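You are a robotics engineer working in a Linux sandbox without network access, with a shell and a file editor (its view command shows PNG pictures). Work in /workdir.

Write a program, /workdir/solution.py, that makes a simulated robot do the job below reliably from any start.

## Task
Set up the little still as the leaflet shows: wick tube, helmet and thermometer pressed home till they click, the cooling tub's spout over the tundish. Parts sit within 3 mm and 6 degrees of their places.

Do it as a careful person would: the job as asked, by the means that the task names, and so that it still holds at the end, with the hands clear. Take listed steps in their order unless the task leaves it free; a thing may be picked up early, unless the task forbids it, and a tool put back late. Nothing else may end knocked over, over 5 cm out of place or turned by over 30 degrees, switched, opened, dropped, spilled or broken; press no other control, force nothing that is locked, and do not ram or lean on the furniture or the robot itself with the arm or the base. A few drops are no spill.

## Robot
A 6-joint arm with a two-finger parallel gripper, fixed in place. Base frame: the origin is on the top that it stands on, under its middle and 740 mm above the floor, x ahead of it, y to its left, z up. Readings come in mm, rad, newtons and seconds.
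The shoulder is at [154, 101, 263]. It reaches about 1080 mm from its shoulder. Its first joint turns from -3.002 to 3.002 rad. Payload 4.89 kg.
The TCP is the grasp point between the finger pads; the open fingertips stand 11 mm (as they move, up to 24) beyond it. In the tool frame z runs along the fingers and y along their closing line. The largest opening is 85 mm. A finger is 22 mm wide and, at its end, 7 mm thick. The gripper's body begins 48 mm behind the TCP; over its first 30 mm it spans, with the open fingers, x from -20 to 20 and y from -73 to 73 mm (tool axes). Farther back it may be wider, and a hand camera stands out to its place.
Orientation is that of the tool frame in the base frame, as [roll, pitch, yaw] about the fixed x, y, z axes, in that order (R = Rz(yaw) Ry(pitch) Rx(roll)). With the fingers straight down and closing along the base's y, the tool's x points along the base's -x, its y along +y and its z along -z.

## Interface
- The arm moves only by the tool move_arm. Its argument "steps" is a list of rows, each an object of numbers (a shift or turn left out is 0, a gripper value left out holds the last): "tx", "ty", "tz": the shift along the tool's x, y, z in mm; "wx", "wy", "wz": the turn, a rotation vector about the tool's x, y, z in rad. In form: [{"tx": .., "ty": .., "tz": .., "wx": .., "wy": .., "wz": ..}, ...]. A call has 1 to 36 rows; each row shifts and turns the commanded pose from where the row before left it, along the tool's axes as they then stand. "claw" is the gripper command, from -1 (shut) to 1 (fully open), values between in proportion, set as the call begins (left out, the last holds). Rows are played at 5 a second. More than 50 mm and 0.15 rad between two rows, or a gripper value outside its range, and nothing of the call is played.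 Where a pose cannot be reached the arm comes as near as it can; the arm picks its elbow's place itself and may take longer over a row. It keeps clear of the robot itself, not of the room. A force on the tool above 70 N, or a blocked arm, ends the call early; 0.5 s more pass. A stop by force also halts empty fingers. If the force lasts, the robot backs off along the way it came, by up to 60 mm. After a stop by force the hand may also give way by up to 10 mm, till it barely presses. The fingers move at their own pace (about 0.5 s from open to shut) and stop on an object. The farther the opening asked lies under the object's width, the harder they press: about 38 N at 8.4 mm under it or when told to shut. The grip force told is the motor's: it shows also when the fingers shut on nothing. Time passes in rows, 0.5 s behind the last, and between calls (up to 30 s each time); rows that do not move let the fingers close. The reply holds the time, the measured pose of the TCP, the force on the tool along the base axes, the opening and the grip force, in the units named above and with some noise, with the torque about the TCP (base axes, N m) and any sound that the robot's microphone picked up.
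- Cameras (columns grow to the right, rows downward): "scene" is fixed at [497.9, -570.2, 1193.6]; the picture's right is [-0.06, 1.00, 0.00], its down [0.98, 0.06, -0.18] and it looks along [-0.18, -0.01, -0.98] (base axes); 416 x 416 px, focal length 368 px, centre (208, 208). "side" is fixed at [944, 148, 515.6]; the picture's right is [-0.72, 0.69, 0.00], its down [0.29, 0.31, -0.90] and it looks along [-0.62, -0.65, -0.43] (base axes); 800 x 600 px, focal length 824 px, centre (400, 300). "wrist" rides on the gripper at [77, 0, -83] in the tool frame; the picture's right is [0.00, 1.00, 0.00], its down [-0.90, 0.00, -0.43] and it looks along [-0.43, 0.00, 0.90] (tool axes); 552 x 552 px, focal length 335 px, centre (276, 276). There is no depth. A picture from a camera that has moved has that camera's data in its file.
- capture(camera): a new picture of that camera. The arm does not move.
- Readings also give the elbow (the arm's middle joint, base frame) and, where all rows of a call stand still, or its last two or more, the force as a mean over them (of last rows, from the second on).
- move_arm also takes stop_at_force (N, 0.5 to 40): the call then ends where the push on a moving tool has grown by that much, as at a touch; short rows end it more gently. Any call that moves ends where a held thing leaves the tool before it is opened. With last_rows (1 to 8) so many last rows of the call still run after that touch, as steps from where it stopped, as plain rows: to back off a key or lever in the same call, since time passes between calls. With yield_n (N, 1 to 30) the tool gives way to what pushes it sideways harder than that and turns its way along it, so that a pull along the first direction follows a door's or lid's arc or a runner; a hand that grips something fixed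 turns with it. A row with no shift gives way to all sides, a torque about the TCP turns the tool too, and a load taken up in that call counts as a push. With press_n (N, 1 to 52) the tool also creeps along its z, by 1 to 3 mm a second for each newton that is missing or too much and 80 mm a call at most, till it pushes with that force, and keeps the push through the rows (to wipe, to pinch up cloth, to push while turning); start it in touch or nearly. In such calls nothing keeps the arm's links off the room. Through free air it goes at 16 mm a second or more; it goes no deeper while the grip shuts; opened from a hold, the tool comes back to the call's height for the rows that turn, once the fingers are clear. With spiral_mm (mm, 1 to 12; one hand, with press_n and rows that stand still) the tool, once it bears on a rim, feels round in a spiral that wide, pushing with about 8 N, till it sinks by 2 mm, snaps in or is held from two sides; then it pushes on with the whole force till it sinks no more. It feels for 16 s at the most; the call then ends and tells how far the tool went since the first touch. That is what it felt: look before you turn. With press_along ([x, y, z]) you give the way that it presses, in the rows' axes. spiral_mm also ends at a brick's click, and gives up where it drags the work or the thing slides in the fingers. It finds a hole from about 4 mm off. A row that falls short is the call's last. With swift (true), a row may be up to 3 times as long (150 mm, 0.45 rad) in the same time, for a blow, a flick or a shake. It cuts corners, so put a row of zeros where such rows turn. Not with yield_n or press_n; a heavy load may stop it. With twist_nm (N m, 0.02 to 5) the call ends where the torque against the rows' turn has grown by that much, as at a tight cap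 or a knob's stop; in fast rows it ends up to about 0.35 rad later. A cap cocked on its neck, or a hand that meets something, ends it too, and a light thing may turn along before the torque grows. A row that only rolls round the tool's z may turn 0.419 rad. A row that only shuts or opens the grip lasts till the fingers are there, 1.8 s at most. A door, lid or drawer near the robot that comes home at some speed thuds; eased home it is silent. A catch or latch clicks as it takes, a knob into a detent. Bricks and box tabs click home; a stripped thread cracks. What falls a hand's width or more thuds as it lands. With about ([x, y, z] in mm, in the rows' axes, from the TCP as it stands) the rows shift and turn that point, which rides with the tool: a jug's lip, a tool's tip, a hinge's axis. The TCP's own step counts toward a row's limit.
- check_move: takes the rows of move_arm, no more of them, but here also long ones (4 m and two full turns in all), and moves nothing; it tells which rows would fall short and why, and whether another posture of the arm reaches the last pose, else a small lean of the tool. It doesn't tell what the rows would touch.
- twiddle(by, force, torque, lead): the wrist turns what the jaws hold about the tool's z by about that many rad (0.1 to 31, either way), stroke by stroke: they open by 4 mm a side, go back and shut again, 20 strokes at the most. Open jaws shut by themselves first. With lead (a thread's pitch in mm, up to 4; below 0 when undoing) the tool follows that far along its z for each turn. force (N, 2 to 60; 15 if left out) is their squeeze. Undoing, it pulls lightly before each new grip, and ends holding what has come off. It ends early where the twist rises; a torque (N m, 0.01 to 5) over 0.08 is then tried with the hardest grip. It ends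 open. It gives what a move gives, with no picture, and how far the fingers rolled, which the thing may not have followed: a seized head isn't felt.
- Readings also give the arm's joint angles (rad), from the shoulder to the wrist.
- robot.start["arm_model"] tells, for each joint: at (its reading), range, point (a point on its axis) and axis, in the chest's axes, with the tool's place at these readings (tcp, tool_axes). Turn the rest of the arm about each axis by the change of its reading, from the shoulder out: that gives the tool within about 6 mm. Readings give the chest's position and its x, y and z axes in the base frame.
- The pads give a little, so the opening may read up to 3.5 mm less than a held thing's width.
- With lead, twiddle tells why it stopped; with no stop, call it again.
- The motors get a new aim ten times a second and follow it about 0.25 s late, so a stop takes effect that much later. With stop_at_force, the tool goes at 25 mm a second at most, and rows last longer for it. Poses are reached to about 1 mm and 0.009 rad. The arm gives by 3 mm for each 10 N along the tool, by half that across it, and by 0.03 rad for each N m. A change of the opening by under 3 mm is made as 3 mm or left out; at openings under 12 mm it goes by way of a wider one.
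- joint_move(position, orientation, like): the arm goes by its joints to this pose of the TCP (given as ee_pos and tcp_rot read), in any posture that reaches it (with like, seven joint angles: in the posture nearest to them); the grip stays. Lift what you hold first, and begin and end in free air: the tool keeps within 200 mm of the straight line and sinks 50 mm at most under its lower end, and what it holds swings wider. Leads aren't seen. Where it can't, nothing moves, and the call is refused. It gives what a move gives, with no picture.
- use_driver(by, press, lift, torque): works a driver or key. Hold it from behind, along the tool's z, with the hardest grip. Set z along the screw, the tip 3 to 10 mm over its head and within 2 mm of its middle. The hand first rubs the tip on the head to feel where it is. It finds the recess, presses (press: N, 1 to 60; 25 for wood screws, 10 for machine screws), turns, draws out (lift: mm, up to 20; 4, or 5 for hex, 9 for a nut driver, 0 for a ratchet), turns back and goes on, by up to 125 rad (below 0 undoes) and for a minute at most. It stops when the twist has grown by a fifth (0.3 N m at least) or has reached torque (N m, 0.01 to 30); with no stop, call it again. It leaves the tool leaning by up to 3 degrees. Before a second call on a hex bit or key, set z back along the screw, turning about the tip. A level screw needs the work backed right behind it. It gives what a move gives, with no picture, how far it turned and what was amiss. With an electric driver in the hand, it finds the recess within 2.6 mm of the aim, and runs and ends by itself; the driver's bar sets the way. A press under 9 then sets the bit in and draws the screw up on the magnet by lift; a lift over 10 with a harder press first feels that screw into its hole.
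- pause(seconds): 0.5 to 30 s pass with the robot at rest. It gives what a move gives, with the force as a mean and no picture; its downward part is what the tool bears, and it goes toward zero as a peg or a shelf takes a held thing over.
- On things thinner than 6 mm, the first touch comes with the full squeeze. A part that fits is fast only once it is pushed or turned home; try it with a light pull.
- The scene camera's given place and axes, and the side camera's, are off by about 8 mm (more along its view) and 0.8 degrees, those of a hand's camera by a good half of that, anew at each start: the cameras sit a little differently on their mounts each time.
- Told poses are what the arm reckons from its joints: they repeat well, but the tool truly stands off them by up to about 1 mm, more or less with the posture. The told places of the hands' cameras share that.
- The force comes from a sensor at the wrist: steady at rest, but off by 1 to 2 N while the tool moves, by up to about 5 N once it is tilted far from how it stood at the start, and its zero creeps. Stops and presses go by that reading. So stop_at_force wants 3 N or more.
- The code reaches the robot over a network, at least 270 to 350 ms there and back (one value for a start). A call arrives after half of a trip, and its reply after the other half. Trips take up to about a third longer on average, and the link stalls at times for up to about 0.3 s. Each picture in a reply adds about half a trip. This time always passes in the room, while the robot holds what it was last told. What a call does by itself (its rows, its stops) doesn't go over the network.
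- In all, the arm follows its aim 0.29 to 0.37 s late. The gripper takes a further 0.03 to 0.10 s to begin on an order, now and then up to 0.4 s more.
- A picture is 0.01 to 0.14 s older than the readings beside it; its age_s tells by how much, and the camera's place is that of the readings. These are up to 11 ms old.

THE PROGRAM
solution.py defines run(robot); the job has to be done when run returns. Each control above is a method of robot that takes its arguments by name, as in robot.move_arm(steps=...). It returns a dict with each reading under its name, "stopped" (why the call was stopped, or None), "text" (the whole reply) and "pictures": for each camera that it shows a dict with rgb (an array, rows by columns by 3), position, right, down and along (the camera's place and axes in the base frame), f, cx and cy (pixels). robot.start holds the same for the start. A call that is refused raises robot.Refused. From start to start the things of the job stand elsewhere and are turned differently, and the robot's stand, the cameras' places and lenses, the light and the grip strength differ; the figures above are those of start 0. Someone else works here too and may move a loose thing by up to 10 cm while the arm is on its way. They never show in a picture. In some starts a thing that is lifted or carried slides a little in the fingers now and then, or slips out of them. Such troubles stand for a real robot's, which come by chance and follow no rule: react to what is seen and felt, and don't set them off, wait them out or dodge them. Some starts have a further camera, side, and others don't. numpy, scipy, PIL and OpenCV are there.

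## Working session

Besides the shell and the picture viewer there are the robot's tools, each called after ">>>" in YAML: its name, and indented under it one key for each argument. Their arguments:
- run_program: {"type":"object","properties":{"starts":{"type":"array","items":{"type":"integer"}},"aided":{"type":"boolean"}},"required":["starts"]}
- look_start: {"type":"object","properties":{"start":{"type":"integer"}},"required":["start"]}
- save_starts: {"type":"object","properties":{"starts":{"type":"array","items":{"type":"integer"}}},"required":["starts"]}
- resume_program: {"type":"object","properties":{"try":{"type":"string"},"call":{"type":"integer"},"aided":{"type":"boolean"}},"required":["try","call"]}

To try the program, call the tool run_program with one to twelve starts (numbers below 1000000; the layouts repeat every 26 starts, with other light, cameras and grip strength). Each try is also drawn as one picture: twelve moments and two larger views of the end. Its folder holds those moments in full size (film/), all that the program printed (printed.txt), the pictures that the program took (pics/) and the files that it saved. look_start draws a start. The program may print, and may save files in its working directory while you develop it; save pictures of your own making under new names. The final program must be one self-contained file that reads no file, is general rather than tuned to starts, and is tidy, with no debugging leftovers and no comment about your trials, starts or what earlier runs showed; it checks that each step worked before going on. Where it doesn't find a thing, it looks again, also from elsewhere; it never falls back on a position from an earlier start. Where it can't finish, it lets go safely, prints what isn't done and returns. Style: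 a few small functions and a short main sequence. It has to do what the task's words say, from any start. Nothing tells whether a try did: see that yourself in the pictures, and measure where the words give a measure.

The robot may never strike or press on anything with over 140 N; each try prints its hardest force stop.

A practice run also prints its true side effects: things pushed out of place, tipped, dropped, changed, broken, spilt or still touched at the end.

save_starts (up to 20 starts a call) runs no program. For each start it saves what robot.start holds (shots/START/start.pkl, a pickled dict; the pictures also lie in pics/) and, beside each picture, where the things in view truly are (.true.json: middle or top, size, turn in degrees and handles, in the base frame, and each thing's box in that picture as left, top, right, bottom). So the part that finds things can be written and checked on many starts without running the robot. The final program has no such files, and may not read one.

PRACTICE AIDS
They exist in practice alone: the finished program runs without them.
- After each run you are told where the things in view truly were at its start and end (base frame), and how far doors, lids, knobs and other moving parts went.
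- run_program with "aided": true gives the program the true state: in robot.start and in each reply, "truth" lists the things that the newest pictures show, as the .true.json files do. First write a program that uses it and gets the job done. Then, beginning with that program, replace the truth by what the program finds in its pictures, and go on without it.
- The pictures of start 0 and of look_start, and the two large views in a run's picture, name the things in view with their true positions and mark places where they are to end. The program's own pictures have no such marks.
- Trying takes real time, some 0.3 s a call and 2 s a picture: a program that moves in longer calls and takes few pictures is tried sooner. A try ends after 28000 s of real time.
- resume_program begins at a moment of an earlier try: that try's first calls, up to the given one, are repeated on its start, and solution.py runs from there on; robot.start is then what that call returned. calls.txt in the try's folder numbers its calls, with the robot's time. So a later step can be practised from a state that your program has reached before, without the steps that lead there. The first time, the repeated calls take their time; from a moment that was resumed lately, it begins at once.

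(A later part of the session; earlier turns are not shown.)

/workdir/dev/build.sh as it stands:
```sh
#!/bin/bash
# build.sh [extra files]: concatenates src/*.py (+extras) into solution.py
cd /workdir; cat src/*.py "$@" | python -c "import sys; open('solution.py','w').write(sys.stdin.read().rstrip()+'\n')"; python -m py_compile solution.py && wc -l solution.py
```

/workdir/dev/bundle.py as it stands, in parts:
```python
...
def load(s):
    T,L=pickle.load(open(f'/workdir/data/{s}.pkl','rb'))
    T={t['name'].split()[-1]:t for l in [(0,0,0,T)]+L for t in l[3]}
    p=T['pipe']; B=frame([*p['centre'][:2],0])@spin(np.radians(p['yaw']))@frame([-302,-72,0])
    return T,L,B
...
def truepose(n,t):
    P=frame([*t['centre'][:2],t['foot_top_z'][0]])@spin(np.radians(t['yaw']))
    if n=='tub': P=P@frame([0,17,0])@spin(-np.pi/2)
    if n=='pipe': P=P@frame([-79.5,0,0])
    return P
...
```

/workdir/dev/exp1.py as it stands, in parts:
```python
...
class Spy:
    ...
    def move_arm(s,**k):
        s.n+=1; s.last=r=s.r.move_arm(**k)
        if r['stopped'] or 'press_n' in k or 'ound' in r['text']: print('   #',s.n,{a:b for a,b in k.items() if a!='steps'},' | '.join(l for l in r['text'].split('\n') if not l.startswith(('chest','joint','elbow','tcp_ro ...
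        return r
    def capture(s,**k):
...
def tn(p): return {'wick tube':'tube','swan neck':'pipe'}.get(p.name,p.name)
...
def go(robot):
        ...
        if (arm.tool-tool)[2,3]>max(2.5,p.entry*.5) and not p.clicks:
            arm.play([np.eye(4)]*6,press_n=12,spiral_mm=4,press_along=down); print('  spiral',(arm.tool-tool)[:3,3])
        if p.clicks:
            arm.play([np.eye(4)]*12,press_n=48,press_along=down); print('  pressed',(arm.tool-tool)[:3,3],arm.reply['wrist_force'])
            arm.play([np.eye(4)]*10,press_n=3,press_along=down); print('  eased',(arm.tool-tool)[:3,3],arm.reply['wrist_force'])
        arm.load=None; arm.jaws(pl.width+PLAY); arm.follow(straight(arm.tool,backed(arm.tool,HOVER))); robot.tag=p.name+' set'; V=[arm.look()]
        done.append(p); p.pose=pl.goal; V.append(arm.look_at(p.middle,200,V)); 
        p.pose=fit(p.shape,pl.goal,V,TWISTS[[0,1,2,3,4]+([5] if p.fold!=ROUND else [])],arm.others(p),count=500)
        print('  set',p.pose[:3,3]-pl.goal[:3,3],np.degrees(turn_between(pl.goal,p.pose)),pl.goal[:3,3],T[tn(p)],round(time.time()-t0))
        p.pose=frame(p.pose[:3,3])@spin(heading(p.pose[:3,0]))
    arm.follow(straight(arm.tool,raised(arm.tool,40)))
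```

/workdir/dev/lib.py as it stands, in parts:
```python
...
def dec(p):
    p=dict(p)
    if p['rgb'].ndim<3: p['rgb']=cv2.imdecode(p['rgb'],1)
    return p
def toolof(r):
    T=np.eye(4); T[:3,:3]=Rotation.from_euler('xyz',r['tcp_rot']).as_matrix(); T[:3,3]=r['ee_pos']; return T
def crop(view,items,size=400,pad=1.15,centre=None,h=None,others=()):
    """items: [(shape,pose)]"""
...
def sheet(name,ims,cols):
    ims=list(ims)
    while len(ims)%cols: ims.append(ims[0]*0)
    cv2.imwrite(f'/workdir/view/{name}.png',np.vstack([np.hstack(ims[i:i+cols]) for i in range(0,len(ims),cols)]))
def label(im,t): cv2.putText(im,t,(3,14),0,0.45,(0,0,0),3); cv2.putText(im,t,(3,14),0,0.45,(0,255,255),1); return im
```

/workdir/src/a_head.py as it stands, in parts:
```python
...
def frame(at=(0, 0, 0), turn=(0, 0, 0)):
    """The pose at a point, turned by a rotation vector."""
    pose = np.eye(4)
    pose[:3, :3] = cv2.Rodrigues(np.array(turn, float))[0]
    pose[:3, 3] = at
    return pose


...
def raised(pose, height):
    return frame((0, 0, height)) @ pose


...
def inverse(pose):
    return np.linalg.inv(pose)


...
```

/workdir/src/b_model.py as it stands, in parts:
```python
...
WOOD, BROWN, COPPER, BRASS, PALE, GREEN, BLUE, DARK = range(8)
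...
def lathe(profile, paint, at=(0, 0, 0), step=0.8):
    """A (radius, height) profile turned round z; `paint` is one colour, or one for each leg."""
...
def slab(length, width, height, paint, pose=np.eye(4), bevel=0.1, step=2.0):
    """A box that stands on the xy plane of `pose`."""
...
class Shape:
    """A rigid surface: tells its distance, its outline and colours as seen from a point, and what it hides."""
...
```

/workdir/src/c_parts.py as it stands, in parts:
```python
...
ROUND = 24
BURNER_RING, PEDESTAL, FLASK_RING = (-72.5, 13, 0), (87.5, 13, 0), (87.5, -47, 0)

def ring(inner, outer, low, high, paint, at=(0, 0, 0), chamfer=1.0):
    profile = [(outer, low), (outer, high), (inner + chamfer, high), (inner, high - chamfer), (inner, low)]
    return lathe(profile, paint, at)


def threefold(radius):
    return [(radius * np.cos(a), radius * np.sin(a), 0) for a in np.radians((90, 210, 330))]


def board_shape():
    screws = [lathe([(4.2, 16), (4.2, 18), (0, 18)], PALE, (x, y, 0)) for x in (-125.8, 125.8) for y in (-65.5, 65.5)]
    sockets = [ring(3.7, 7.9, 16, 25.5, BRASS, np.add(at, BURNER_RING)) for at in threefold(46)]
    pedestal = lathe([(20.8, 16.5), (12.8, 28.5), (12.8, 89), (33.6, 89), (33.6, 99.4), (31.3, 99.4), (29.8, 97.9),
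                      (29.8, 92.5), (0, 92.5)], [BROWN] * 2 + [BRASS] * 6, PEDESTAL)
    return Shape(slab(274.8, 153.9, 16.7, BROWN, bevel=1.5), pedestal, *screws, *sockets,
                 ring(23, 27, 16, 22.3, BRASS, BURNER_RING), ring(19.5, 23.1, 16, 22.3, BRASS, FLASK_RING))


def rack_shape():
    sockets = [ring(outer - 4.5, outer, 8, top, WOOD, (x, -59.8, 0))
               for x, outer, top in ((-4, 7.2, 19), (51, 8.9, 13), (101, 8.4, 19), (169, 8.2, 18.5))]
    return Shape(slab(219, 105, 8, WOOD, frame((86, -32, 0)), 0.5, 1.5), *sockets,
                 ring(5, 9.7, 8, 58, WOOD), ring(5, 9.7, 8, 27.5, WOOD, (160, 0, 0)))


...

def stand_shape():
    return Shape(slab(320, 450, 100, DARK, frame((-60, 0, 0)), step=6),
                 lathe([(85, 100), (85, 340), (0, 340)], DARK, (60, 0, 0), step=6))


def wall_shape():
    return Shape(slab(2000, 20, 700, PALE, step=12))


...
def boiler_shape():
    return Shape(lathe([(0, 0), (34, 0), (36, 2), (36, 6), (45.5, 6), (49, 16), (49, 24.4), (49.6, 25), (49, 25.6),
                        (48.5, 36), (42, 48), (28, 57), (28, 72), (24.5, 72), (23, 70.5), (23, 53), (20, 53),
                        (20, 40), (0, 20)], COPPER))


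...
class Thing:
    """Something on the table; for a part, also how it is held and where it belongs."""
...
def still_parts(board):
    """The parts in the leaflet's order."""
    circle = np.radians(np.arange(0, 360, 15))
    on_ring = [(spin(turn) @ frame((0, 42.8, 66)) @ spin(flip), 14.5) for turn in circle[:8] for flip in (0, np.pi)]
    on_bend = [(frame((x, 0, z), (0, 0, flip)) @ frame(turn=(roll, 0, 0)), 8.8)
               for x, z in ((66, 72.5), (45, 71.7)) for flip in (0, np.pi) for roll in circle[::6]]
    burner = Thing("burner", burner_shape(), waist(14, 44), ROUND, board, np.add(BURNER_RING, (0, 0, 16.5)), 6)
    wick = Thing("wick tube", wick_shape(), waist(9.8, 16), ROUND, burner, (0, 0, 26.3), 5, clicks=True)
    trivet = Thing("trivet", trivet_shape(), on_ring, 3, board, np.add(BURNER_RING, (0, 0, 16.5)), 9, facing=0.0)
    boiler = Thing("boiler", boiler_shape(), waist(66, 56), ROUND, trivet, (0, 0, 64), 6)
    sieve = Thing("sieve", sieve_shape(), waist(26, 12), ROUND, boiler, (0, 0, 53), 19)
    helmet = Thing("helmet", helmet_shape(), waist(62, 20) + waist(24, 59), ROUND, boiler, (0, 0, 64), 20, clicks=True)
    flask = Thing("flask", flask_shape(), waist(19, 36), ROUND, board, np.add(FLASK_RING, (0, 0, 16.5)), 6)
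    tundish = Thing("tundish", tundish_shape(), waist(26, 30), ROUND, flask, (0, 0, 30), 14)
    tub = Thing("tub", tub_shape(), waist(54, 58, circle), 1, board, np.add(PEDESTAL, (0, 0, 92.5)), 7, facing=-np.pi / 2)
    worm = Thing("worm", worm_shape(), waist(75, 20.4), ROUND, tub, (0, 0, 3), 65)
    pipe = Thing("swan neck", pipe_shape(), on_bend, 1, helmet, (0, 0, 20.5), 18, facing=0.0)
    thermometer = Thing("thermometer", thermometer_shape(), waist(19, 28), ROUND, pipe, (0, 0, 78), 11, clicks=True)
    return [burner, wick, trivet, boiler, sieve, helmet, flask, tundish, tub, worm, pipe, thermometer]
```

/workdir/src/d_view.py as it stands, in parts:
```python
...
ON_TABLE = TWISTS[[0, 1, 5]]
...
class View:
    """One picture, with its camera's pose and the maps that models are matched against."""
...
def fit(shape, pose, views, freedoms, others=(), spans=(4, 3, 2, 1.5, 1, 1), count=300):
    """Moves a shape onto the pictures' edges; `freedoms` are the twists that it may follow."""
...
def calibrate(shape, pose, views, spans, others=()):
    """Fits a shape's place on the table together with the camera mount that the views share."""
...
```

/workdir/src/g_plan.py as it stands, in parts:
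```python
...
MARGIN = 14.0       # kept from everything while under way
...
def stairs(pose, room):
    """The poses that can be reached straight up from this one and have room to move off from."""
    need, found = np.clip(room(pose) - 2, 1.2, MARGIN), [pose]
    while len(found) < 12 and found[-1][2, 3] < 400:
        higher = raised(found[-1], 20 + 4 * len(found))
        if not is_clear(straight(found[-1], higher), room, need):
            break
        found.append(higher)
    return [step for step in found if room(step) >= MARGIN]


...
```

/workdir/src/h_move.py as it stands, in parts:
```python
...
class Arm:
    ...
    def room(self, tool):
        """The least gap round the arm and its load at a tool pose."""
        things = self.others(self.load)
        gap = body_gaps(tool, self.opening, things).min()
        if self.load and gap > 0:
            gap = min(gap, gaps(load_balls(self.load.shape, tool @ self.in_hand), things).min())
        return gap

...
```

View /workdir/view/g1.png

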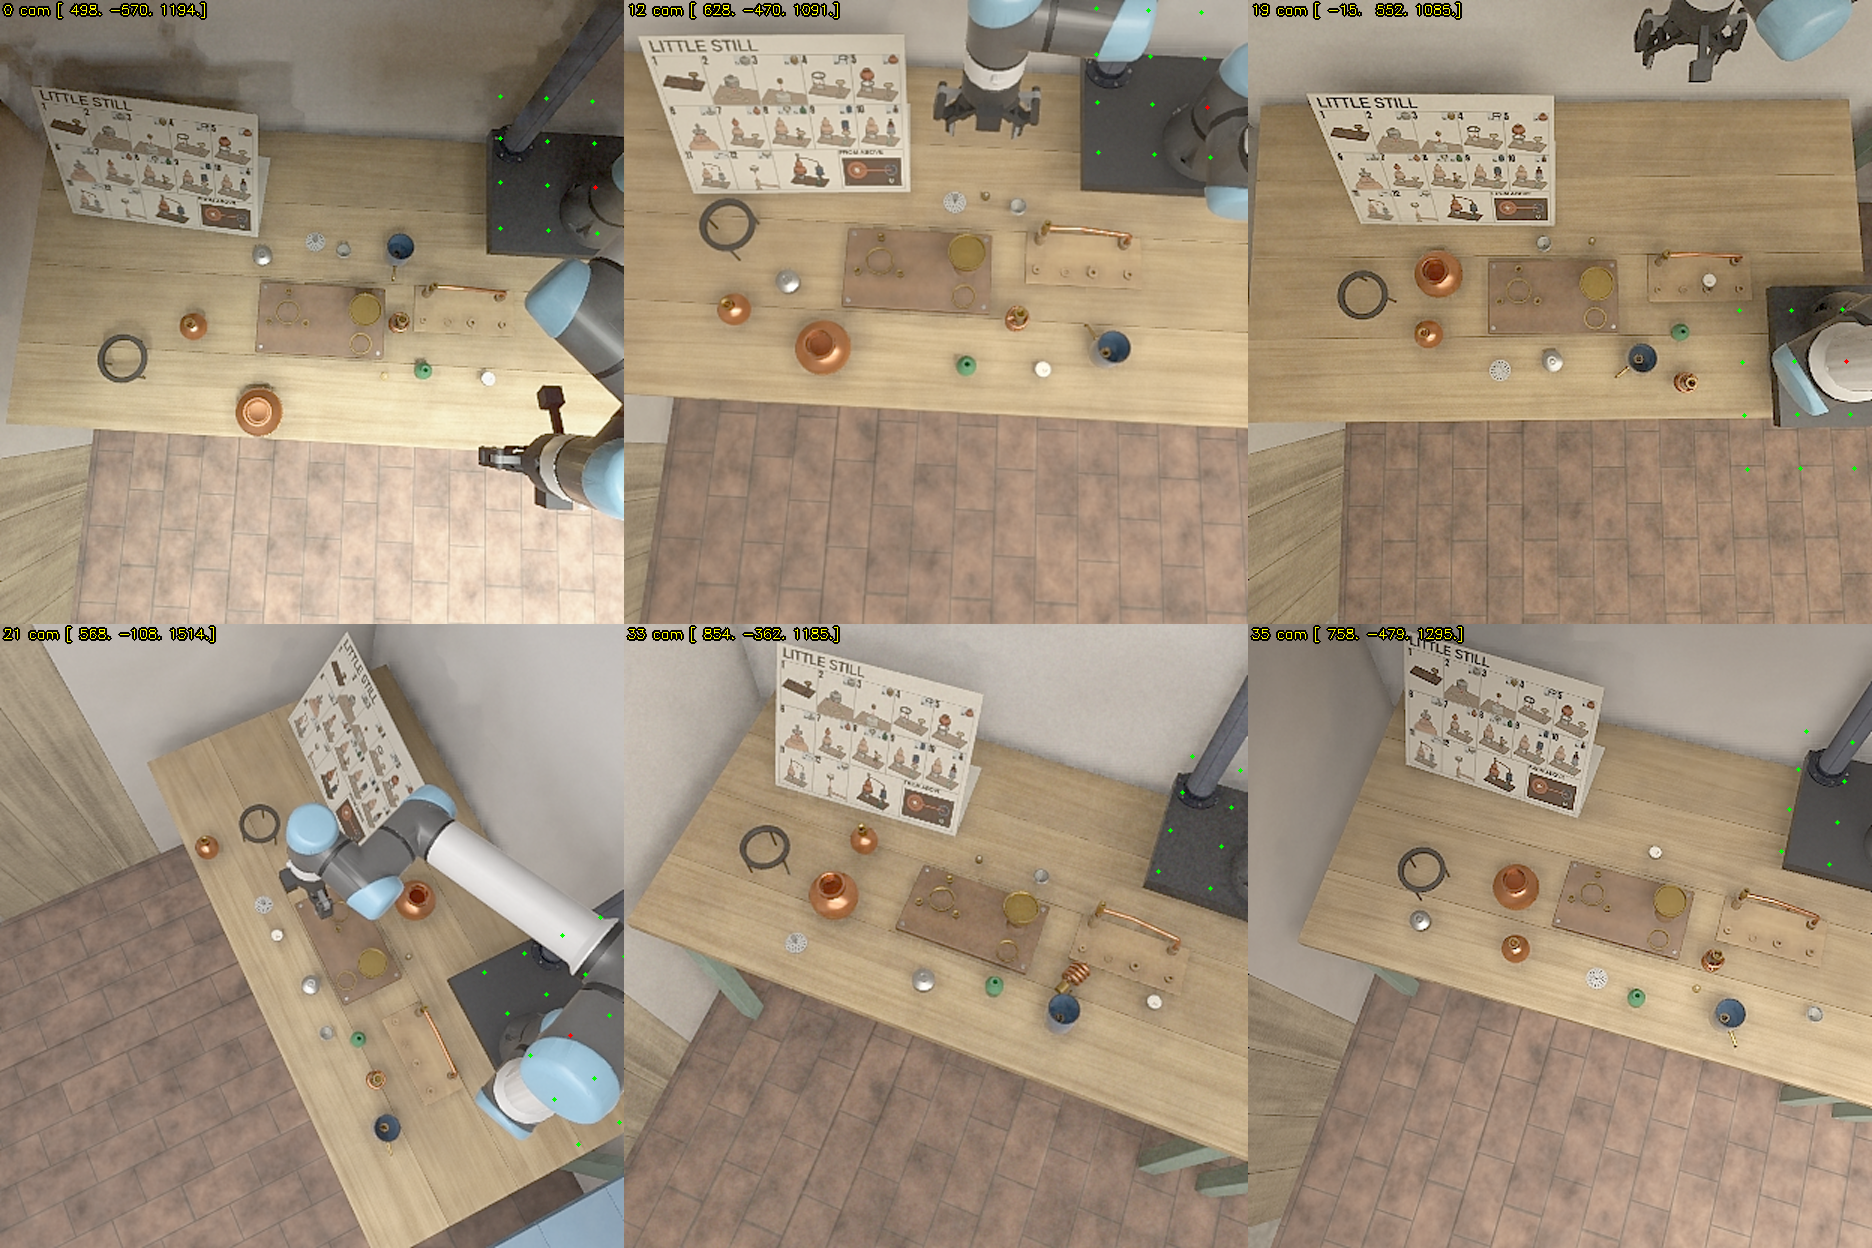

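```bash
cd /workdir && python - <<'EOF'
s=open('src/c_parts.py').read()
a=s.index('def board_shape'); b=s.index('def rack_shape')
s=s[:a]+'''def board_shape():
    screws = [lathe([(4.1, 16), (4.1, 17.7), (0, 17.7)], PALE, (x, y, 0)) for x in (-125.6, 125.6) for y in (-65.5, 65.5)]
    sockets = [ring(3.8, 7.9, 16, 25, BRASS, np.add(at, BURNER_RING)) for at in threefold(46)]
    pedestal = lathe([(20.8, 16), (12.7, 28), (12.7, 88.4), (33.6, 88.4), (33.6, 99), (31.1, 99), (29.6, 97.5),
                      (29.6, 92.3), (0, 92.3)], [BROWN] * 2 + [BRASS] * 6, PEDESTAL)
    return Shape(slab(274.5, 153.6, 16.2, BROWN, bevel=1.2), pedestal, *screws, *sockets,
                 ring(23.1, 27, 16, 22, BRASS, BURNER_RING), ring(19.4, 23.1, 16, 22, BRASS, FLASK_RING))


'''+s[b:]
s=s.replace("(-72.5, 13, 0), (87.5, 13, 0), (87.5, -47, 0)","(-72.5, 12.8, 0), (87.5, 12.8, 0), (87.5, -47.2, 0)")
a=s.index('def stand_shape'); b=s.index('def wall_shape')
s=s[:a]+'''def stand_shape():
    """The robot's own plate, foot and mast."""
    return Shape(slab(290, 456, 100, DARK, frame((12, 0, 0)), step=5),
                 lathe([(85, 100), (85, 340), (0, 340)], DARK, (60, 0, 0), step=5),
                 lathe([(45, 100), (45, 800), (0, 800)], DARK, (-85, -180, 0), step=5))


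'''+s[b:]
s=s.replace("(0, 0, 16.5)","(0, 0, 16)").replace("(0, 0, 26.3), 5","(0, 0, 26), 5").replace("boiler, (0, 0, 53), 19","boiler, (0, 0, 54), 18").replace("boiler, (0, 0, 64), 20","boiler, (0, 0, 62), 23")
s=s.replace("(23, 53), (20, 53)","(23, 54), (20, 54)")
open('src/c_parts.py','w').write(s)
s=open('src/g_plan.py').read()
s=s.replace("need, found = np.clip(room(pose) - 2, 1.2, MARGIN), [pose]","need, found = np.clip(room(pose) - 2, 1.2, 6), [pose]")
open('src/g_plan.py','w').write(s)
s=open('dev/exp1.py').read()
s=s.replace("""print('   #',s.n,{a:b for a,b in k.items() if a!='steps'},' | '.join(l for l in r['text'].split('\\n') if not l.startswith(('chest','joint','elbow','tcp_rot'))))""","""print('   #',s.n,[a for a in k if a not in('steps','press_along')],' | '.join(l.split(';')[0] for l in r['text'].split('\\n') if not l.startswith(('chest','joint','elbow','tcp_rot','time','ee_pos','wrist_f','torque','grip_f','mean'))),[x for x in r if x not in s.start])""")
s=s.replace("or 'ound' in r['text']","or 'heard' in r['text']").replace("pl.goal[:3,3],T[tn(p)],round","pl.goal[:3,3],[T[tn(p)][k] for k in ('centre','yaw','tilt','foot_top_z')],round")
open('dev/exp1.py','w').write(s)
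EOF
dev/build.sh dev/exp1.py
```

```text
969 solution.py
```

>>> run_program:
  starts: [26,27,32,37,39,41]
  aided: true

```text
start 26: the program ran to its end; ended at 852 s after 431 calls; force stops 0; side effects: none; picture: runs/012_start26/film.png
truly, at the start (base frame, mm): spirit burner middle [165.0, -694.0, 16.0], turned -86.0 degrees; iron trivet middle [413.0, -958.0, 35.0], turned 72.0 degrees; copper boiler middle [505.0, -675.0, 36.0], turned 0.0 degrees; mash sieve middle [124.0, -579.0, 16.0], turned -174.0 degrees; sample flask middle [400.0, -335.0, 22.0], turned 27.0 degrees; enamel tundish middle [148.0, -516.0, 16.0], turned -57.0 degrees; cooling tub middle [161.0, -399.0, 34.0], turned 84.0 degrees; copper worm middle [302.0, -392.0, 42.0], turned 174.0 degrees; swan neck pipe middle [230.0, -251.0, 53.0], turned 90.0 degrees; brass wick tube middle [416.0, -415.0, 10.0], turned -153.0 degrees; copper helmet middle [333.0, -829.0, 35.0], turned -73.0 degrees; still thermometer middle [410.0, -197.0, 12.0], turned -168.0 degrees
truly, at the end (base frame, mm): spirit burner middle [291.0, -630.0, 32.0], turned -75.0 degrees; iron trivet middle [291.0, -630.0, 51.0], turned 90.0 degrees; copper boiler middle [292.0, -629.0, 116.0], turned -15.0 degrees; mash sieve middle [293.0, -629.0, 149.0], turned -165.0 degrees; sample flask middle [351.0, -469.0, 38.0], turned 75.0 degrees; enamel tundish middle [351.0, -470.0, 62.0], turned -30.0 degrees; cooling tub middle [308.0, -470.0, 126.0], turned 90.0 degrees; copper worm middle [294.0, -470.0, 138.0], turned 167.0 degrees; swan neck pipe middle [294.0, -550.0, 207.0], turned 89.0 degrees; brass wick tube middle [291.0, -629.0, 52.0], turned -165.0 degrees; copper helmet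 middle [292.0, -629.0, 177.0], turned -79.0 degrees; still thermometer middle [292.0, -629.0, 252.0], turned 147.0 degrees
[ 291.  -469.3   92.5] [[307.0, -470.0, 126.0], 90.0, 0, [92.0, 160.0]] 64
== worm
pick [ 303.2 -391.4    0. ] [302.0, -392.0, 42.0] tilt 0
grip 19.5 [0.2, 0.8, 0.3]
  in hand [-0.8 -0.3 -0.2] [ 0.3 -0.4 -0. ] [0.0, 0.5, -1.6] 0 [28.0, 112.0] 28.1
  in hand [0.5 0.3 0.9] [ 0.4 -0.1  0. ] [0.2, 0.0, -1.4] 1 [176.0, 260.0] 179.6
   # 354 ['stop_at_force'] gripper_width: 19.1 | stopped in row 35: the force on the tool changed by as much as was asked ["joints allow a turn about the tool's z of", 'stopped in row 35']
  down [ 0.2 -0.3  4.8] [-0.2, 0.3, 0.2] [-0.08, 0.0, -0.01]
  set [-1.  -1.2  1.1] [ 0.8 -0.4  0. ] [ 291.2 -469.7   95. ] [[290.0, -470.0, 138.0], 167.0, 0, [96.0, 180.0]] 86
== swan neck
pick [ 230.9 -329.7    8. ] [230.0, -251.0, 53.0] tilt 0
grip 8.8 [0.2, 0.7, -0.3]
  in hand [-0.4  0.1  0.2] [ 0.  -0.8  0.3] [0.4, 0.4, -1.1] 1 [35.0, 125.0] 35.8
  in hand [-2.9 -0.9 -5.5] [ 0.2 -3.   0.8] [0.1, 0.4, -1.1] 1 [200.0, 290.0] 200.5
   # 388 ['stop_at_force'] gripper_width: 8.8 | stopped in row 5: the force on the tool changed by as much as was asked ["joints allow a turn about the tool's z of", 'stopped in row 5']
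  down [ 0.7  0.4 18.1] [-0.1, 0.9, -1.3] [-0.15, 0.0, 0.0]
   # 389 ['press_n', 'spiral_mm'] gripper_width: 8.8 | the tool went since the first touch: [-0.4, -0.1, -1.2] ['mean force', "joints allow a turn about the tool's z of", 'the tool went since the first touch']
  spiral [0.1 0.5 0.8]
  set [ 0.8  0.1 -0.4] [-0.7 -0.1  0.2] [ 293.5 -628.   162.6] [[292.0, -549.0, 207.0], 90.0, 0, [162.0, 251.0]] 110
== thermometer
pick [ 410.3 -196.1    0. ] [410.0, -197.0, 12.0] tilt 0
grip 27.5 [0.3, 0.1, 0.2]
  in hand [-2.5 -1.3  1.6] [ 1.  -2.7 -0. ] [-0.2, 0.5, -0.9] 0 [28.0, 52.0] 28.0
  in hand [-2.2 -0.   1.6] [ 0.3 -3.  -0. ] [0.1, 0.2, -0.3] 0 [271.0, 295.0] 270.9
   # 423 ['stop_at_force'] gripper_width: 27.3 | stopped in row 8: the force on the tool changed by as much as was asked ["joints allow a turn about the tool's z of", 'stopped in row 8']
  down [ 0.5 -0.8  6.8] [-0.1, 0.4, -1.1] [-0.04, 0.0, 0.0]
   # 424 ['press_n'] gripper_width: 27.3 | heard: snap ['mean force', "joints allow a turn about the tool's z of", 'heard']
  pressed [ -1.9  -1.1 -14.6] [-5.4, 7.9, 46.0]
   # 425 ['press_n'] gripper_width: 27.3 ['mean force', "joints allow a turn about the tool's z of"]
  eased [ -1.2  -0.6 -14.9] [-2.6, -2.6, 1.9]
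  set [-0.6  2.5  0.3] [-9.2 -2.2 -0. ] [ 294.3 -627.9  240.3] [[292.0, -629.0, 252.0], 147.0, 2, [239.0, 265.0]] 97

start 27: the program ran to its end; ended at 805 s after 426 calls; force stops 0; side effects: none; picture: runs/012_start27/film.png
truly, at the start (base frame, mm): spirit burner middle [502.0, -738.0, 16.0], turned -107.0 degrees; iron trivet middle [351.0, -942.0, 35.0], turned -53.0 degrees; copper boiler middle [387.0, -765.0, 36.0], turned 51.0 degrees; mash sieve middle [213.0, -678.0, 16.0], turned 143.0 degrees; sample flask middle [347.0, -340.0, 22.0], turned 4.0 degrees; enamel tundish middle [367.0, -233.0, 16.0], turned 115.0 degrees; cooling tub middle [425.0, -44.0, 34.0], turned -55.0 degrees; copper worm middle [443.0, -359.0, 42.0], turned 134.0 degrees; swan neck pipe middle [230.0, -200.0, 53.0], turned 90.0 degrees; brass wick tube middle [215.0, -494.0, 10.0], turned 109.0 degrees; copper helmet middle [187.0, -808.0, 35.0], turned -55.0 degrees; still thermometer middle [447.0, -486.0, 12.0], turned 154.0 degrees; leaflet middle [13.0, -760.0, 133.0], turned 86.0 degrees
truly, at the end (base frame, mm): spirit burner middle [291.0, -580.0, 32.0], turned -121.0 degrees; iron trivet middle [290.0, -579.0, 51.0], turned -30.0 degrees; copper boiler middle [289.0, -578.0, 116.0], turned 46.0 degrees; mash sieve middle [289.0, -578.0, 149.0], turned 151.0 degrees; sample flask middle [351.0, -420.0, 38.0], turned -76.0 degrees; enamel tundish middle [351.0, -419.0, 62.0], turned 104.0 degrees; cooling tub middle [307.0, -419.0, 126.0], turned 88.0 degrees; copper worm middle [290.0, -418.0, 138.0], turned 120.0 degrees; swan neck pipe middle [290.0, -499.0, 206.0], turned 90.0 degrees; copper helmet middle [289.0, -578.0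, 177.0], turned -45.0 degrees; still thermometer middle [289.0, -578.0, 252.0], turned 154.0 degrees; leaflet middle [13.0, -760.0, 133.0], turned 86.0 degrees
w 9: the force on the tool changed by as much as was asked ["joints allow a turn about the tool's z of", 'stopped in row 9']
  down [-0.4  0.6  0. ] [-0.6, 0.3, 0.6] [-0.05, -0.06, -0.01]
  set [0.4 0.2 0.2] [-0.2 -0.7  0.5] [ 291.2 -418.8   92.5] [[307.0, -420.0, 126.0], 88.0, 0, [92.0, 160.0]] 77
== worm
pick [ 443.4 -359.2    0. ] [443.0, -359.0, 42.0] tilt 0
grip 20.4 [0.0, 0.1, 0.5]
  in hand [-1.1  0.8 -0.1] [ 0.2 -0.6 -0. ] [-0.5, 0.1, -1.2] 0 [28.0, 112.0] 27.6
  in hand [-0.   1.1 -0.7] [-0.2 -0.7  0. ] [-0.9, 0.3, -0.9] 0 [181.0, 265.0] 181.3
   # 349 ['stop_at_force'] gripper_width: 20.4 | stopped in row 36: the force on the tool changed by as much as was asked ["joints allow a turn about the tool's z of", 'stopped in row 36']
  down [-0.3  0.3  0.3] [-0.9, 0.4, 0.4] [-0.05, -0.12, -0.01]
  set [ 0.6 -0.2  0.1] [-0.1  0.8 -0. ] [ 291.6 -418.6   95.7] [[291.0, -418.0, 138.0], 120.0, 0, [96.0, 180.0]] 74
== swan neck
pick [ 231.1 -278.6    8. ] [230.0, -200.0, 53.0] tilt 15
grip 8.8 [-1.3, 0.2, -0.2]
  in hand [-0.4 -2.9 -1.3] [ 2.2 -2.   1. ] [-1.0, 0.1, -1.1] 2 [35.0, 125.0] 35.7
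  in hand [-0.9 -3.4  1.9] [2.6 0.5 1.1] [-0.4, 0.5, -0.1] 2 [199.0, 290.0] 200.4
   # 384 ['stop_at_force'] gripper_width: 8.8 | stopped in row 14: the force on the tool changed by as much as was asked ["joints allow a turn about the tool's z of", 'stopped in row 14']
  down [-0.  -0.2 -2.4] [-0.9, 0.6, 1.6] [-0.05, -0.11, -0.06]
  set [-0.1  0.6 -0.4] [ 0.7 -0.  -0.4] [ 289.6 -578.5  162.4] [[290.0, -499.0, 206.0], 90.0, 0, [162.0, 251.0]] 66
== thermometer
pick [ 446.2 -486.7    0. ] [447.0, -486.0, 12.0] tilt 30
grip 27.6 [0.6, 1.9, -0.2]
  in hand [-3.8  0.8  4.5] [-1.2 -0.5 -0. ] [0.0, 1.9, -0.7] 1 [28.0, 52.0] 27.4
  in hand [-4.4  0.5  5.6] [-1.1 -0.7 -0. ] [0.3, 2.1, -0.3] 1 [272.0, 296.0] 271.7
   # 418 ['stop_at_force'] gripper_width: 27.1 | stopped in row 6: the force on the tool changed by as much as was asked ["joints allow a turn about the tool's z of", 'stopped in row 6']
  down [ 0.  -0.5  9.3] [0.4, 1.5, 2.1] [-0.32, 0.05, 0.13]
   # 419 ['press_n'] gripper_width: 27.1 | heard: snap ['mean force', "joints allow a turn about the tool's z of", 'heard']
  pressed [  1.6  -0.4 -10.5] [-3.5, 6.0, 46.8]
   # 420 ['press_n'] gripper_width: 27.1 ['mean force', "joints allow a turn about the tool's z of"]
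  eased [  0.4  -0.5 -10.5] [0.2, 0.7, 2.4]
  set [1.3 0.6 0.7] [-1.8  3.3  0. ] [ 289.5 -577.9  240. ] [[289.0, -578.0, 252.0], 154.0, 2, [239.0, 264.0]] 91

start 32: the program crashed; ended at 0 s after 0 calls; force stops 0; side effects: none; picture: runs/012_start32/film.png
truly, at the start (base frame, mm): spirit burner middle [294.0, -829.0, 16.0], turned -149.0 degrees; iron trivet middle [431.0, -629.0, 35.0], turned -39.0 degrees; copper boiler middle [254.0, -728.0, 36.0], turned -82.0 degrees; mash sieve middle [425.0, -894.0, 16.0], turned -15.0 degrees; sample flask middle [407.0, -320.0, 22.0], turned -123.0 degrees; enamel tundish middle [465.0, -211.0, 16.0], turned -88.0 degrees; cooling tub middle [420.0, -111.0, 34.0], turned -125.0 degrees; copper worm middle [375.0, -251.0, 42.0], turned -68.0 degrees; swan neck pipe middle [230.0, -201.0, 53.0], turned 90.0 degrees; brass wick tube middle [123.0, -293.0, 10.0], turned 33.0 degrees; copper helmet middle [409.0, -780.0, 35.0], turned 137.0 degrees; still thermometer middle [484.0, -382.0, 12.0], turned 131.0 degrees; leaflet middle [-12.0, -823.0, 133.0], turned 93.0 degrees
truly, at the end (base frame, mm): spirit burner middle [294.0, -829.0, 16.0], turned -149.0 degrees; iron trivet middle [431.0, -629.0, 35.0], turned -39.0 degrees; copper boiler middle [254.0, -728.0, 36.0], turned -82.0 degrees; mash sieve middle [425.0, -894.0, 16.0], turned -15.0 degrees; sample flask middle [407.0, -320.0, 22.0], turned -123.0 degrees; enamel tundish middle [465.0, -211.0, 16.0], turned -88.0 degrees; cooling tub middle [420.0, -111.0, 34.0], turned -125.0 degrees; copper worm middle [375.0, -251.0, 42.0], turned -68.0 degrees; swan neck pipe middle [230.0, -201.0, 53.0], turned 90.0 degrees; brass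 wick tube middle [123.0, -293.0, 10.0], turned 33.0 degrees; copper helmet middle [409.0, -780.0, 35.0], turned 137.0 degrees; still thermometer middle [484.0, -382.0, 12.0], turned 131.0 degrees; leaflet middle [-12.0, -823.0, 133.0], turned 93.0 degrees
Traceback (most recent call last):
  File "solution.py", line 918, in run
    try: go(Spy(robot))
         ~~^^^^^^^^^^^^
  File "solution.py", line 930, in go
    V=[arm.look_at(board.middle,480,slope=1.4,side=a+2.5)]; known(); robot.tag='cal'
       ~~~~~~~~~~~^^^^^^^^^^^^^^^^^^^^^^^^^^^^^^^^^^^^^^^
  File "solution.py", line 892, in look_at
    self.travel(tool, 10)
    ~~~~~~~~~~~^^^^^^^^^^
  File "solution.py", line 861, in travel
    raise Trouble("there is no free way")
<run_path>.Trouble: there is no free way

start 37: the program crashed; ended at 459 s after 234 calls; force stops 0; side effects: lt flask is still touched; picture: runs/012_start37/film.png
truly, at the start (base frame, mm): spirit burner middle [490.0, -362.0, 16.0], turned 132.0 degrees; iron trivet middle [256.0, -673.0, 35.0], turned 152.0 degrees; copper boiler middle [412.0, -693.0, 36.0], turned 110.0 degrees; mash sieve middle [438.0, -582.0, 16.0], turned -69.0 degrees; sample flask middle [478.0, -249.0, 22.0], turned -67.0 degrees; enamel tundish middle [126.0, -401.0, 16.0], turned 69.0 degrees; cooling tub middle [407.0, -142.0, 34.0], turned 68.0 degrees; copper worm middle [417.0, -14.0, 42.0], turned 21.0 degrees; swan neck pipe middle [228.0, -100.0, 53.0], turned 90.0 degrees; brass wick tube middle [380.0, -218.0, 10.0], turned -103.0 degrees; copper helmet middle [475.0, -806.0, 35.0], turned 172.0 degrees; still thermometer middle [407.0, -420.0, 12.0], turned -104.0 degrees
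truly, at the end (base frame, mm): spirit burner middle [288.0, -479.0, 32.0], turned 106.0 degrees; iron trivet middle [288.0, -478.0, 51.0], turned -150.0 degrees; copper boiler middle [288.0, -477.0, 116.0], turned 104.0 degrees; mash sieve middle [289.0, -478.0, 149.0], turned -90.0 degrees; sample flask middle [477.0, -249.0, 50.0], turned -67.0 degrees; enamel tundish middle [126.0, -401.0, 16.0], turned 69.0 degrees; cooling tub middle [407.0, -142.0, 34.0], turned 68.0 degrees; copper worm middle [417.0, -14.0, 42.0], turned 21.0 degrees; swan neck pipe middle [228.0, -100.0, 53.0], turned 90.0 degrees; brass wick tube middle [288.0, -479.0, 52.0], turned -135.0 degrees; copper helmet middle [288.0, -477.0, 177.0], turned 165.0 degrees; still thermometer middle [407.0, -420.0, 12.0], turned -104.0 degrees
 -479.2   79.6] [[288.0, -478.0, 116.0], 105.0, 0, [80.0, 152.0]] 58
== sieve
pick [ 437.2 -582.     0. ] [438.0, -582.0, 16.0] tilt 0
grip 11.6 [-0.3, 0.1, 0.2]
  in hand [-0.   0.8 -2.5] [-0.2 -2.5 -0. ] [-0.1, 0.3, -0.4] 0 [27.0, 59.0] 27.5
  in hand [ 0.4  0.8 -2.3] [-0.2 -2.4 -0. ] [-0.1, 0.2, -0.1] 0 [172.0, 203.0] 171.8
   # 178 ['stop_at_force'] gripper_width: 11.6 | stopped in row 14: the force on the tool changed by as much as was asked ["joints allow a turn about the tool's z of", 'stopped in row 14']
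  down [-0.4 -0.8 -0.2] [0.2, 0.2, 1.0] [-0.08, 0.03, 0.01]
  set [ 0.2 -0.5  1. ] [ 1.  -0.4  0. ] [ 288.1 -477.9  134.2] [[289.0, -478.0, 149.0], -90.0, 0, [134.0, 165.0]] 66
== helmet
pick [ 473.8 -807.1    0. ] [475.0, -806.0, 35.0] tilt 0
grip 20.4 [-0.1, 0.4, 0.4]
  in hand [-0.1 -0.3 -1.2] [-0.1 -1.1  0. ] [-0.1, 0.3, -1.0] 0 [28.0, 98.0] 27.8
  in hand [ 0.2  0.3 -1.3] [-0.6 -0.8  0. ] [-0.7, 0.2, -0.9] 0 [185.0, 255.0] 185.1
   # 211 ['stop_at_force'] gripper_width: 20.4 | stopped in row 16: the force on the tool changed by as much as was asked ["joints allow a turn about the tool's z of", 'stopped in row 16']
  down [-0.3  0.   0.7] [0.2, -0.2, 0.9] [-0.05, 0.03, 0.02]
   # 212 ['press_n'] gripper_width: 20.1 | heard: snap ['mean force', "joints allow a turn about the tool's z of", 'heard']
  pressed [-0.2 -0.8 -1. ] [-2.8, 8.8, 46.3]
   # 213 ['press_n'] gripper_width: 20.1 ['mean force', "joints allow a turn about the tool's z of"]
  eased [-0.3 -0.3 -0.9] [-0.8, -2.5, 3.2]
  set [ 0.1  0.3 -0.4] [-0.4  0.7  0. ] [ 288.1 -477.9  142.2] [[288.0, -477.0, 177.0], 165.0, 0, [142.0, 212.0]] 81
== flask
pick [ 477.4 -249.3    0. ] [478.0, -249.0, 22.0] tilt 15
grip 35.7 [0.2, 0.5, -0.2]
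  in hand [0.  1.2 0.1] [-0.2 -0.   0. ] [0.5, 0.5, -0.8] 0 [28.0, 72.0] 27.7
Traceback (most recent call last):
  File "solution.py", line 918, in run
    try: go(Spy(robot))
         ~~^^^^^^^^^^^^
  File "solution.py", line 953, in go
    arm.travel(raised(pl.goal,p.entry+20)@inverse(arm.in_hand),0.3); robot.tag=p.name+' over'; v=arm.look(); d=measure(v)
    ~~~~~~~~~~^^^^^^^^^^^^^^^^^^^^^^^^^^^^^^^^^^^^^^^^^^^^^^^^^^^^^
  File "solution.py", line 861, in travel
    raise Trouble("there is no free way")
<run_path>.Trouble: there is no free way

start 39: the program crashed; ended at 605 s after 310 calls; force stops 0; side effects: lt cooler is still touched; picture: runs/012_start39/film.png
truly, at the start (base frame, mm): spirit burner middle [384.0, -796.0, 16.0], turned -179.0 degrees; iron trivet middle [235.0, -930.0, 35.0], turned 37.0 degrees; copper boiler middle [269.0, -749.0, 36.0], turned 137.0 degrees; mash sieve middle [416.0, -523.0, 16.0], turned -98.0 degrees; sample flask middle [436.0, -617.0, 22.0], turned 126.0 degrees; enamel tundish middle [160.0, -463.0, 16.0], turned -78.0 degrees; cooling tub middle [-16.0, -549.0, 34.0], turned -104.0 degrees; copper worm middle [410.0, -429.0, 42.0], turned 51.0 degrees; swan neck pipe middle [180.0, -251.0, 53.0], turned 90.0 degrees; brass wick tube middle [140.0, -631.0, 10.0], turned -44.0 degrees; copper helmet middle [351.0, -931.0, 35.0], turned -88.0 degrees; still thermometer middle [367.0, -626.0, 12.0], turned -3.0 degrees
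truly, at the end (base frame, mm): spirit burner middle [240.0, -631.0, 32.0], turned 165.0 degrees; iron trivet middle [240.0, -630.0, 51.0], turned -30.0 degrees; copper boiler middle [240.0, -630.0, 116.0], turned 135.0 degrees; mash sieve middle [239.0, -629.0, 149.0], turned -105.0 degrees; sample flask middle [300.0, -471.0, 38.0], turned 120.0 degrees; enamel tundish middle [300.0, -471.0, 62.0], turned -76.0 degrees; cooling tub middle [-16.0, -549.0, 62.0], turned -104.0 degrees; copper worm middle [410.0, -429.0, 42.0], turned 51.0 degrees; swan neck pipe middle [180.0, -251.0, 53.0], turned 90.0 degrees; brass wick tube middle [240.0, -631.0, 53.0], turned -30.0 degrees; copper helmet middle [240.0, -630.0, 177.0], turned -90.0 degrees; still thermometer middle [367.0, -626.0, 12.0], turned -3.0 degrees; leaflet middle [-32.0, -873.0, 133.0], turned 83.0 degrees
ard: snap ['mean force', "joints allow a turn about the tool's z of", 'heard']
  pressed [ 0.1 -0.7 -4.3] [-1.8, 9.4, 46.6]
   # 215 ['press_n'] gripper_width: 20.3 ['mean force', "joints allow a turn about the tool's z of"]
  eased [ 0.  -0.2 -4.2] [-1.7, -1.7, 2.5]
  set [-0.7 -0.6  0.4] [-0.5 -0.4 -0. ] [ 239.7 -629.6  141.8] [[240.0, -630.0, 177.0], -90.0, 0, [142.0, 212.0]] 85
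== flask
pick [ 435.2 -617.5    0. ] [436.0, -617.0, 22.0] tilt 15
grip 35.9 [-0.4, 0.4, 1.0]
  in hand [-1.5  1.1  0.2] [-0.6 -1.   0. ] [-0.6, -0.2, 0.1] 0 [28.0, 72.0] 27.9
  in hand [-1.1  0.6 -0.1] [-0.  -1.2 -0. ] [-0.1, -0.4, -0.3] 0 [43.0, 87.0] 42.7
   # 248 ['stop_at_force'] gripper_width: 35.9 | stopped in row 8: the force on the tool changed by as much as was asked ["joints allow a turn about the tool's z of", 'stopped in row 8']
  down [ 0.2 -0.  -0.2] [-1.3, 0.2, 2.2] [-0.02, -0.18, 0.01]
  set [ 0.9 -0.6  0.5] [-0.5  0.   0. ] [ 299.8 -470.2   16. ] [[301.0, -471.0, 38.0], 120.0, 0, [16.0, 60.0]] 72
== tundish
pick [ 160.2 -463.1    0. ] [160.0, -463.0, 16.0] tilt 0
grip 29.6 [-1.2, 0.1, 0.5]
  in hand [ 2.3 -0.6 -2.8] [-0.2  1.1 -0. ] [-1.2, 0.5, 0.0] 0 [28.0, 59.0] 28.3
  in hand [ 1.4 -0.7 -1.9] [-0.2  0.4  0. ] [-1.3, -0.6, -0.3] 0 [80.0, 112.0] 80.6
   # 287 ['stop_at_force'] gripper_width: 29.6 | stopped in row 11: the force on the tool changed by as much as was asked ["joints allow a turn about the tool's z of", 'stopped in row 11']
  down [-0.2 -0.  -0.1] [-0.8, -0.1, 0.4] [0.06, -0.11, 0.01]
  set [ 0.3 -0.5  1.6] [ 1.1 -0.9 -0. ] [ 300.7 -470.8   46.5] [[300.0, -471.0, 62.0], -76.0, 1, [46.0, 78.0]] 70
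== tub
pick [  -0.5 -553.7    0. ] [-16.0, -549.0, 34.0] tilt 30
grip 57.7 [-0.1, -0.3, 0.0]
  in hand [ 0.   0.7 -1. ] [ 0.1 -0.8  0.2] [-0.1, -0.1, -1.5] 0 [28.0, 96.0] 28.1
Traceback (most recent call last):
  File "solution.py", line 918, in run
    try: go(Spy(robot))
         ~~^^^^^^^^^^^^
  File "solution.py", line 953, in go
    arm.travel(raised(pl.goal,p.entry+20)@inverse(arm.in_hand),0.3); robot.tag=p.name+' over'; v=arm.look(); d=measure(v)
    ~~~~~~~~~~^^^^^^^^^^^^^^^^^^^^^^^^^^^^^^^^^^^^^^^^^^^^^^^^^^^^^
  File "solution.py", line 861, in travel
    raise Trouble("there is no free way")
<run_path>.Trouble: there is no free way

start 41: the program ran to its end; ended at 866 s after 431 calls; force stops 0; side effects: lt thermometer on the floor; picture: runs/012_start41/film.png
truly, at the start (base frame, mm): spirit burner middle [433.0, -821.0, 16.0], turned -150.0 degrees; iron trivet middle [181.0, -1010.0, 35.0], turned 119.0 degrees; copper boiler middle [243.0, -805.0, 36.0], turned 114.0 degrees; mash sieve middle [427.0, -537.0, 16.0], turned -48.0 degrees; sample flask middle [425.0, -618.0, 22.0], turned 38.0 degrees; enamel tundish middle [396.0, -147.0, 16.0], turned 70.0 degrees; cooling tub middle [404.0, -361.0, 34.0], turned -91.0 degrees; copper worm middle [313.0, -370.0, 42.0], turned 25.0 degrees; swan neck pipe middle [180.0, -251.0, 53.0], turned 90.0 degrees; brass wick tube middle [328.0, -179.0, 10.0], turned -94.0 degrees; copper helmet middle [313.0, -977.0, 35.0], turned -51.0 degrees; still thermometer middle [394.0, -221.0, 12.0], turned 159.0 degrees
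truly, at the end (base frame, mm): 
0.6] [ 241.1 -471.1   92.5] [[257.0, -471.0, 126.0], 89.0, 0, [92.0, 160.0]] 76
== worm
pick [ 313.7 -371.5    0. ] [313.0, -370.0, 42.0] tilt 0
grip 19.9 [0.9, -0.1, -0.5]
  in hand [-0.6 -0.6 -0.3] [ 0.5 -0.6  0. ] [0.9, 0.4, -1.7] 1 [28.0, 112.0] 27.7
  in hand [-0.4 -0.2  0.1] [ 0.3 -0.2  0. ] [0.4, 0.1, -1.7] 1 [181.0, 265.0] 180.7
   # 354 ['stop_at_force'] gripper_width: 19.9 | stopped in row 36: the force on the tool changed by as much as was asked ["joints allow a turn about the tool's z of", 'stopped in row 36']
  down [-0.   0.2  0.2] [0.2, 0.0, -0.2] [-0.02, 0.1, 0.03]
  set [-0.5 -1.   0.8] [-0.8  0.6  0. ] [ 240.8 -470.9   95.6] [[240.0, -469.0, 138.0], 15.0, 0, [96.0, 180.0]] 79
== swan neck
pick [ 180.6 -331.     8. ] [180.0, -251.0, 53.0] tilt 15
grip 8.8 [0.9, 0.4, -1.4]
  in hand [-3.6  2.3 -8.2] [-0.7 -3.4 -0.5] [0.8, -0.1, -2.8] 1 [36.0, 125.0] 35.7
  in hand [-0.7 -3.5  9.5] [2.7 6.  1.2] [0.6, 0.0, -2.8] 1 [201.0, 291.0] 201.8
   # 390 ['stop_at_force'] gripper_width: 8.8 | stopped in row 13: the force on the tool changed by as much as was asked ["joints allow a turn about the tool's z of", 'stopped in row 13']
  down [-0.7  0.2  4.5] [0.7, 0.0, -2.3] [0.01, 0.08, 0.02]
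  set [-0.9 -0.5 -0.4] [-0.2 -0.  -0. ] [ 242.2 -634.   163.3] [[240.0, -551.0, 206.0], 90.0, 0, [162.0, 251.0]] 71
== thermometer
pick [ 394.  -219.9    0. ] [394.0, -221.0, 12.0] tilt 0
grip 27.6 [1.0, 0.3, -0.9]
  in hand [ 1.2 -0.3  2.7] [1.9 6.1 0.1] [0.5, -0.2, -1.4] 0 [28.0, 52.0] 27.9
  in hand [ 1.8 -0.1  0.4] [ 0.1  4.5 -0. ] [1.2, -0.4, -1.2] 1 [271.0, 296.0] 271.6
   # 423 ['stop_at_force'] gripper_width: 27.6 | stopped in row 7: the force on the tool changed by as much as was asked ["joints allow a turn about the tool's z of", 'stopped in row 7']
  down [ 0.7 -0.3  9.8] [0.9, 0.3, -0.2] [0.04, 0.14, 0.01]
   # 424 ['press_n'] gripper_width: 27.6 ['mean force', "joints allow a turn about the tool's z of"]
  pressed [  0.   -0.6 -13.8] [-0.5, 6.7, 43.7]
   # 425 ['press_n'] gripper_width: 26.9 ['mean force', "joints allow a turn about the tool's z of"]
  eased [  0.2   0.2 -13.6] [0.9, -0.3, 2.1]
   # 426 ['claw'] gripper_width: 41.3 | heard: thud, thud ['mean force', "joints allow a turn about the tool's z of", 'heard']
   # 427 [] gripper_width: 41.3 | heard: thud, thud, thud, thud ["joints allow a turn about the tool's z of", 'heard']
  set [ 0.9 -8.   1.2] [13.1 17.4 -0.3] [ 241.3 -634.5  240.9] [[338.0, -606.0, -707.0], 74.0, 135, [-727.0, -686.0]] 88
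```

```bash
cd /workdir
mkdir -p logs && for s in 26 27 37 39 41; do cp runs/012_start$s/log.pkl logs/a$s.pkl; done; cp runs/011_start0/log.pkl logs/a0.pkl; cp runs/011_start12/log.pkl logs/a12.pkl; ls -la logs; grep -h "^mount" runs/01[12]*/printed.txt
cat > dev/h1.py <<'EOF'
exec(open('/workdir/dev/bundle.py').read())
board=Thing('board',board_shape()); parts=still_parts(board); P={p.name:p for p in parts}
def tn(p): return {'wick tube':'tube','swan neck':'pipe'}.get(p.name,p.name)
def loadlog(s):
    L=pickle.load(open(f'logs/{s}.pkl','rb')); T={}
    for l in L[:5]: T.update({t['name'].split()[-1]:t for t in l[3]})
    try: B,m=pickle.load(open(f'logs/{s}.cal','rb'))
    except FileNotFoundError:
        B=raised(truepose('pipe',T['pipe']),-8)@frame((-226.4,-73,0))
        B,m=calibrate(board.shape,B,[View(dec(l[1]),None,85) for l in L[:5]],(10,10,8,6,4,3,2,1.5,1,1)); pickle.dump((B,m),open(f'logs/{s}.cal','wb'))
    return L,B,m
def tru(l,p): return ([t for t in l[3] if t['name'].endswith(tn(p))]+[None])[0]
if __name__=='__main__':
  L,B,m=loadlog(sys.argv[1]); ims=[]
  for p in parts:
    g={l[0].split()[-1]:l for l in L[::-1] if l[0].startswith(p.name)}
    if 'over' not in g: continue
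    v=View(dec(g['open'][1]),m,g['open'][2]['gripper_width']); P0=fit(p.shape,truepose(tn(p),tru(g['open'],p)),[v],ON_TABLE,count=500)
    ih=inverse(toolof(g['open'][2]))@P0
    for k in ('lifted','over'):
        v=View(dec(g[k][1]),m,g[k][2]['gripper_width']); im=crop(v,[(p.shape,toolof(g[k][2])@ih)],size=320,pad=1.25 if p.name!='swan neck' else .9)
        ims.append(label((255*(im/255.)**.7).astype(np.uint8),p.name+' '+k))
  sheet('g1',ims,6)
EOF
python dev/h1.py a26
```

```text
total 40308
drwxr-xr-x  2 agent agent    4096 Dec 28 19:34 .
drwxr-xr-x 12 agent agent    4096 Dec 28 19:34 ..
-rw-r--r--  1 agent agent 5020232 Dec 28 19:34 a0.pkl
-rw-r--r--  1 agent agent 3735060 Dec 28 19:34 a12.pkl
-rw-r--r--  1 agent agent 9115304 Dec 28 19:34 a26.pkl
-rw-r--r--  1 agent agent 7114879 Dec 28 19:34 a27.pkl
-rw-r--r--  1 agent agent 3436513 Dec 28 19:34 a37.pkl
-rw-r--r--  1 agent agent 4807405 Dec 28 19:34 a39.pkl
-rw-r--r--  1 agent agent 8027541 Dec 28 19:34 a41.pkl
mount [-1.8  1.3  5.6] board [ 302.1 -556.9    0. ]
mount [-3.1  2.6 -6. ] board [ 303.4 -508.     0. ]
mount [2.7 2.2 1.4] board [ 303.8 -556.8    0. ]
mount [ 0.9 -2.8  1.1] board [ 303.8 -506.3    0. ]
mount [-0.4  1.5  5.3] board [ 300.5 -406.5    0. ]
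mount [ 2.1  2.9 -4. ] board [ 252.7 -557.8    0. ]
mount [1.5 1.9 0.5] board [ 253.9 -558.6    0. ]
```

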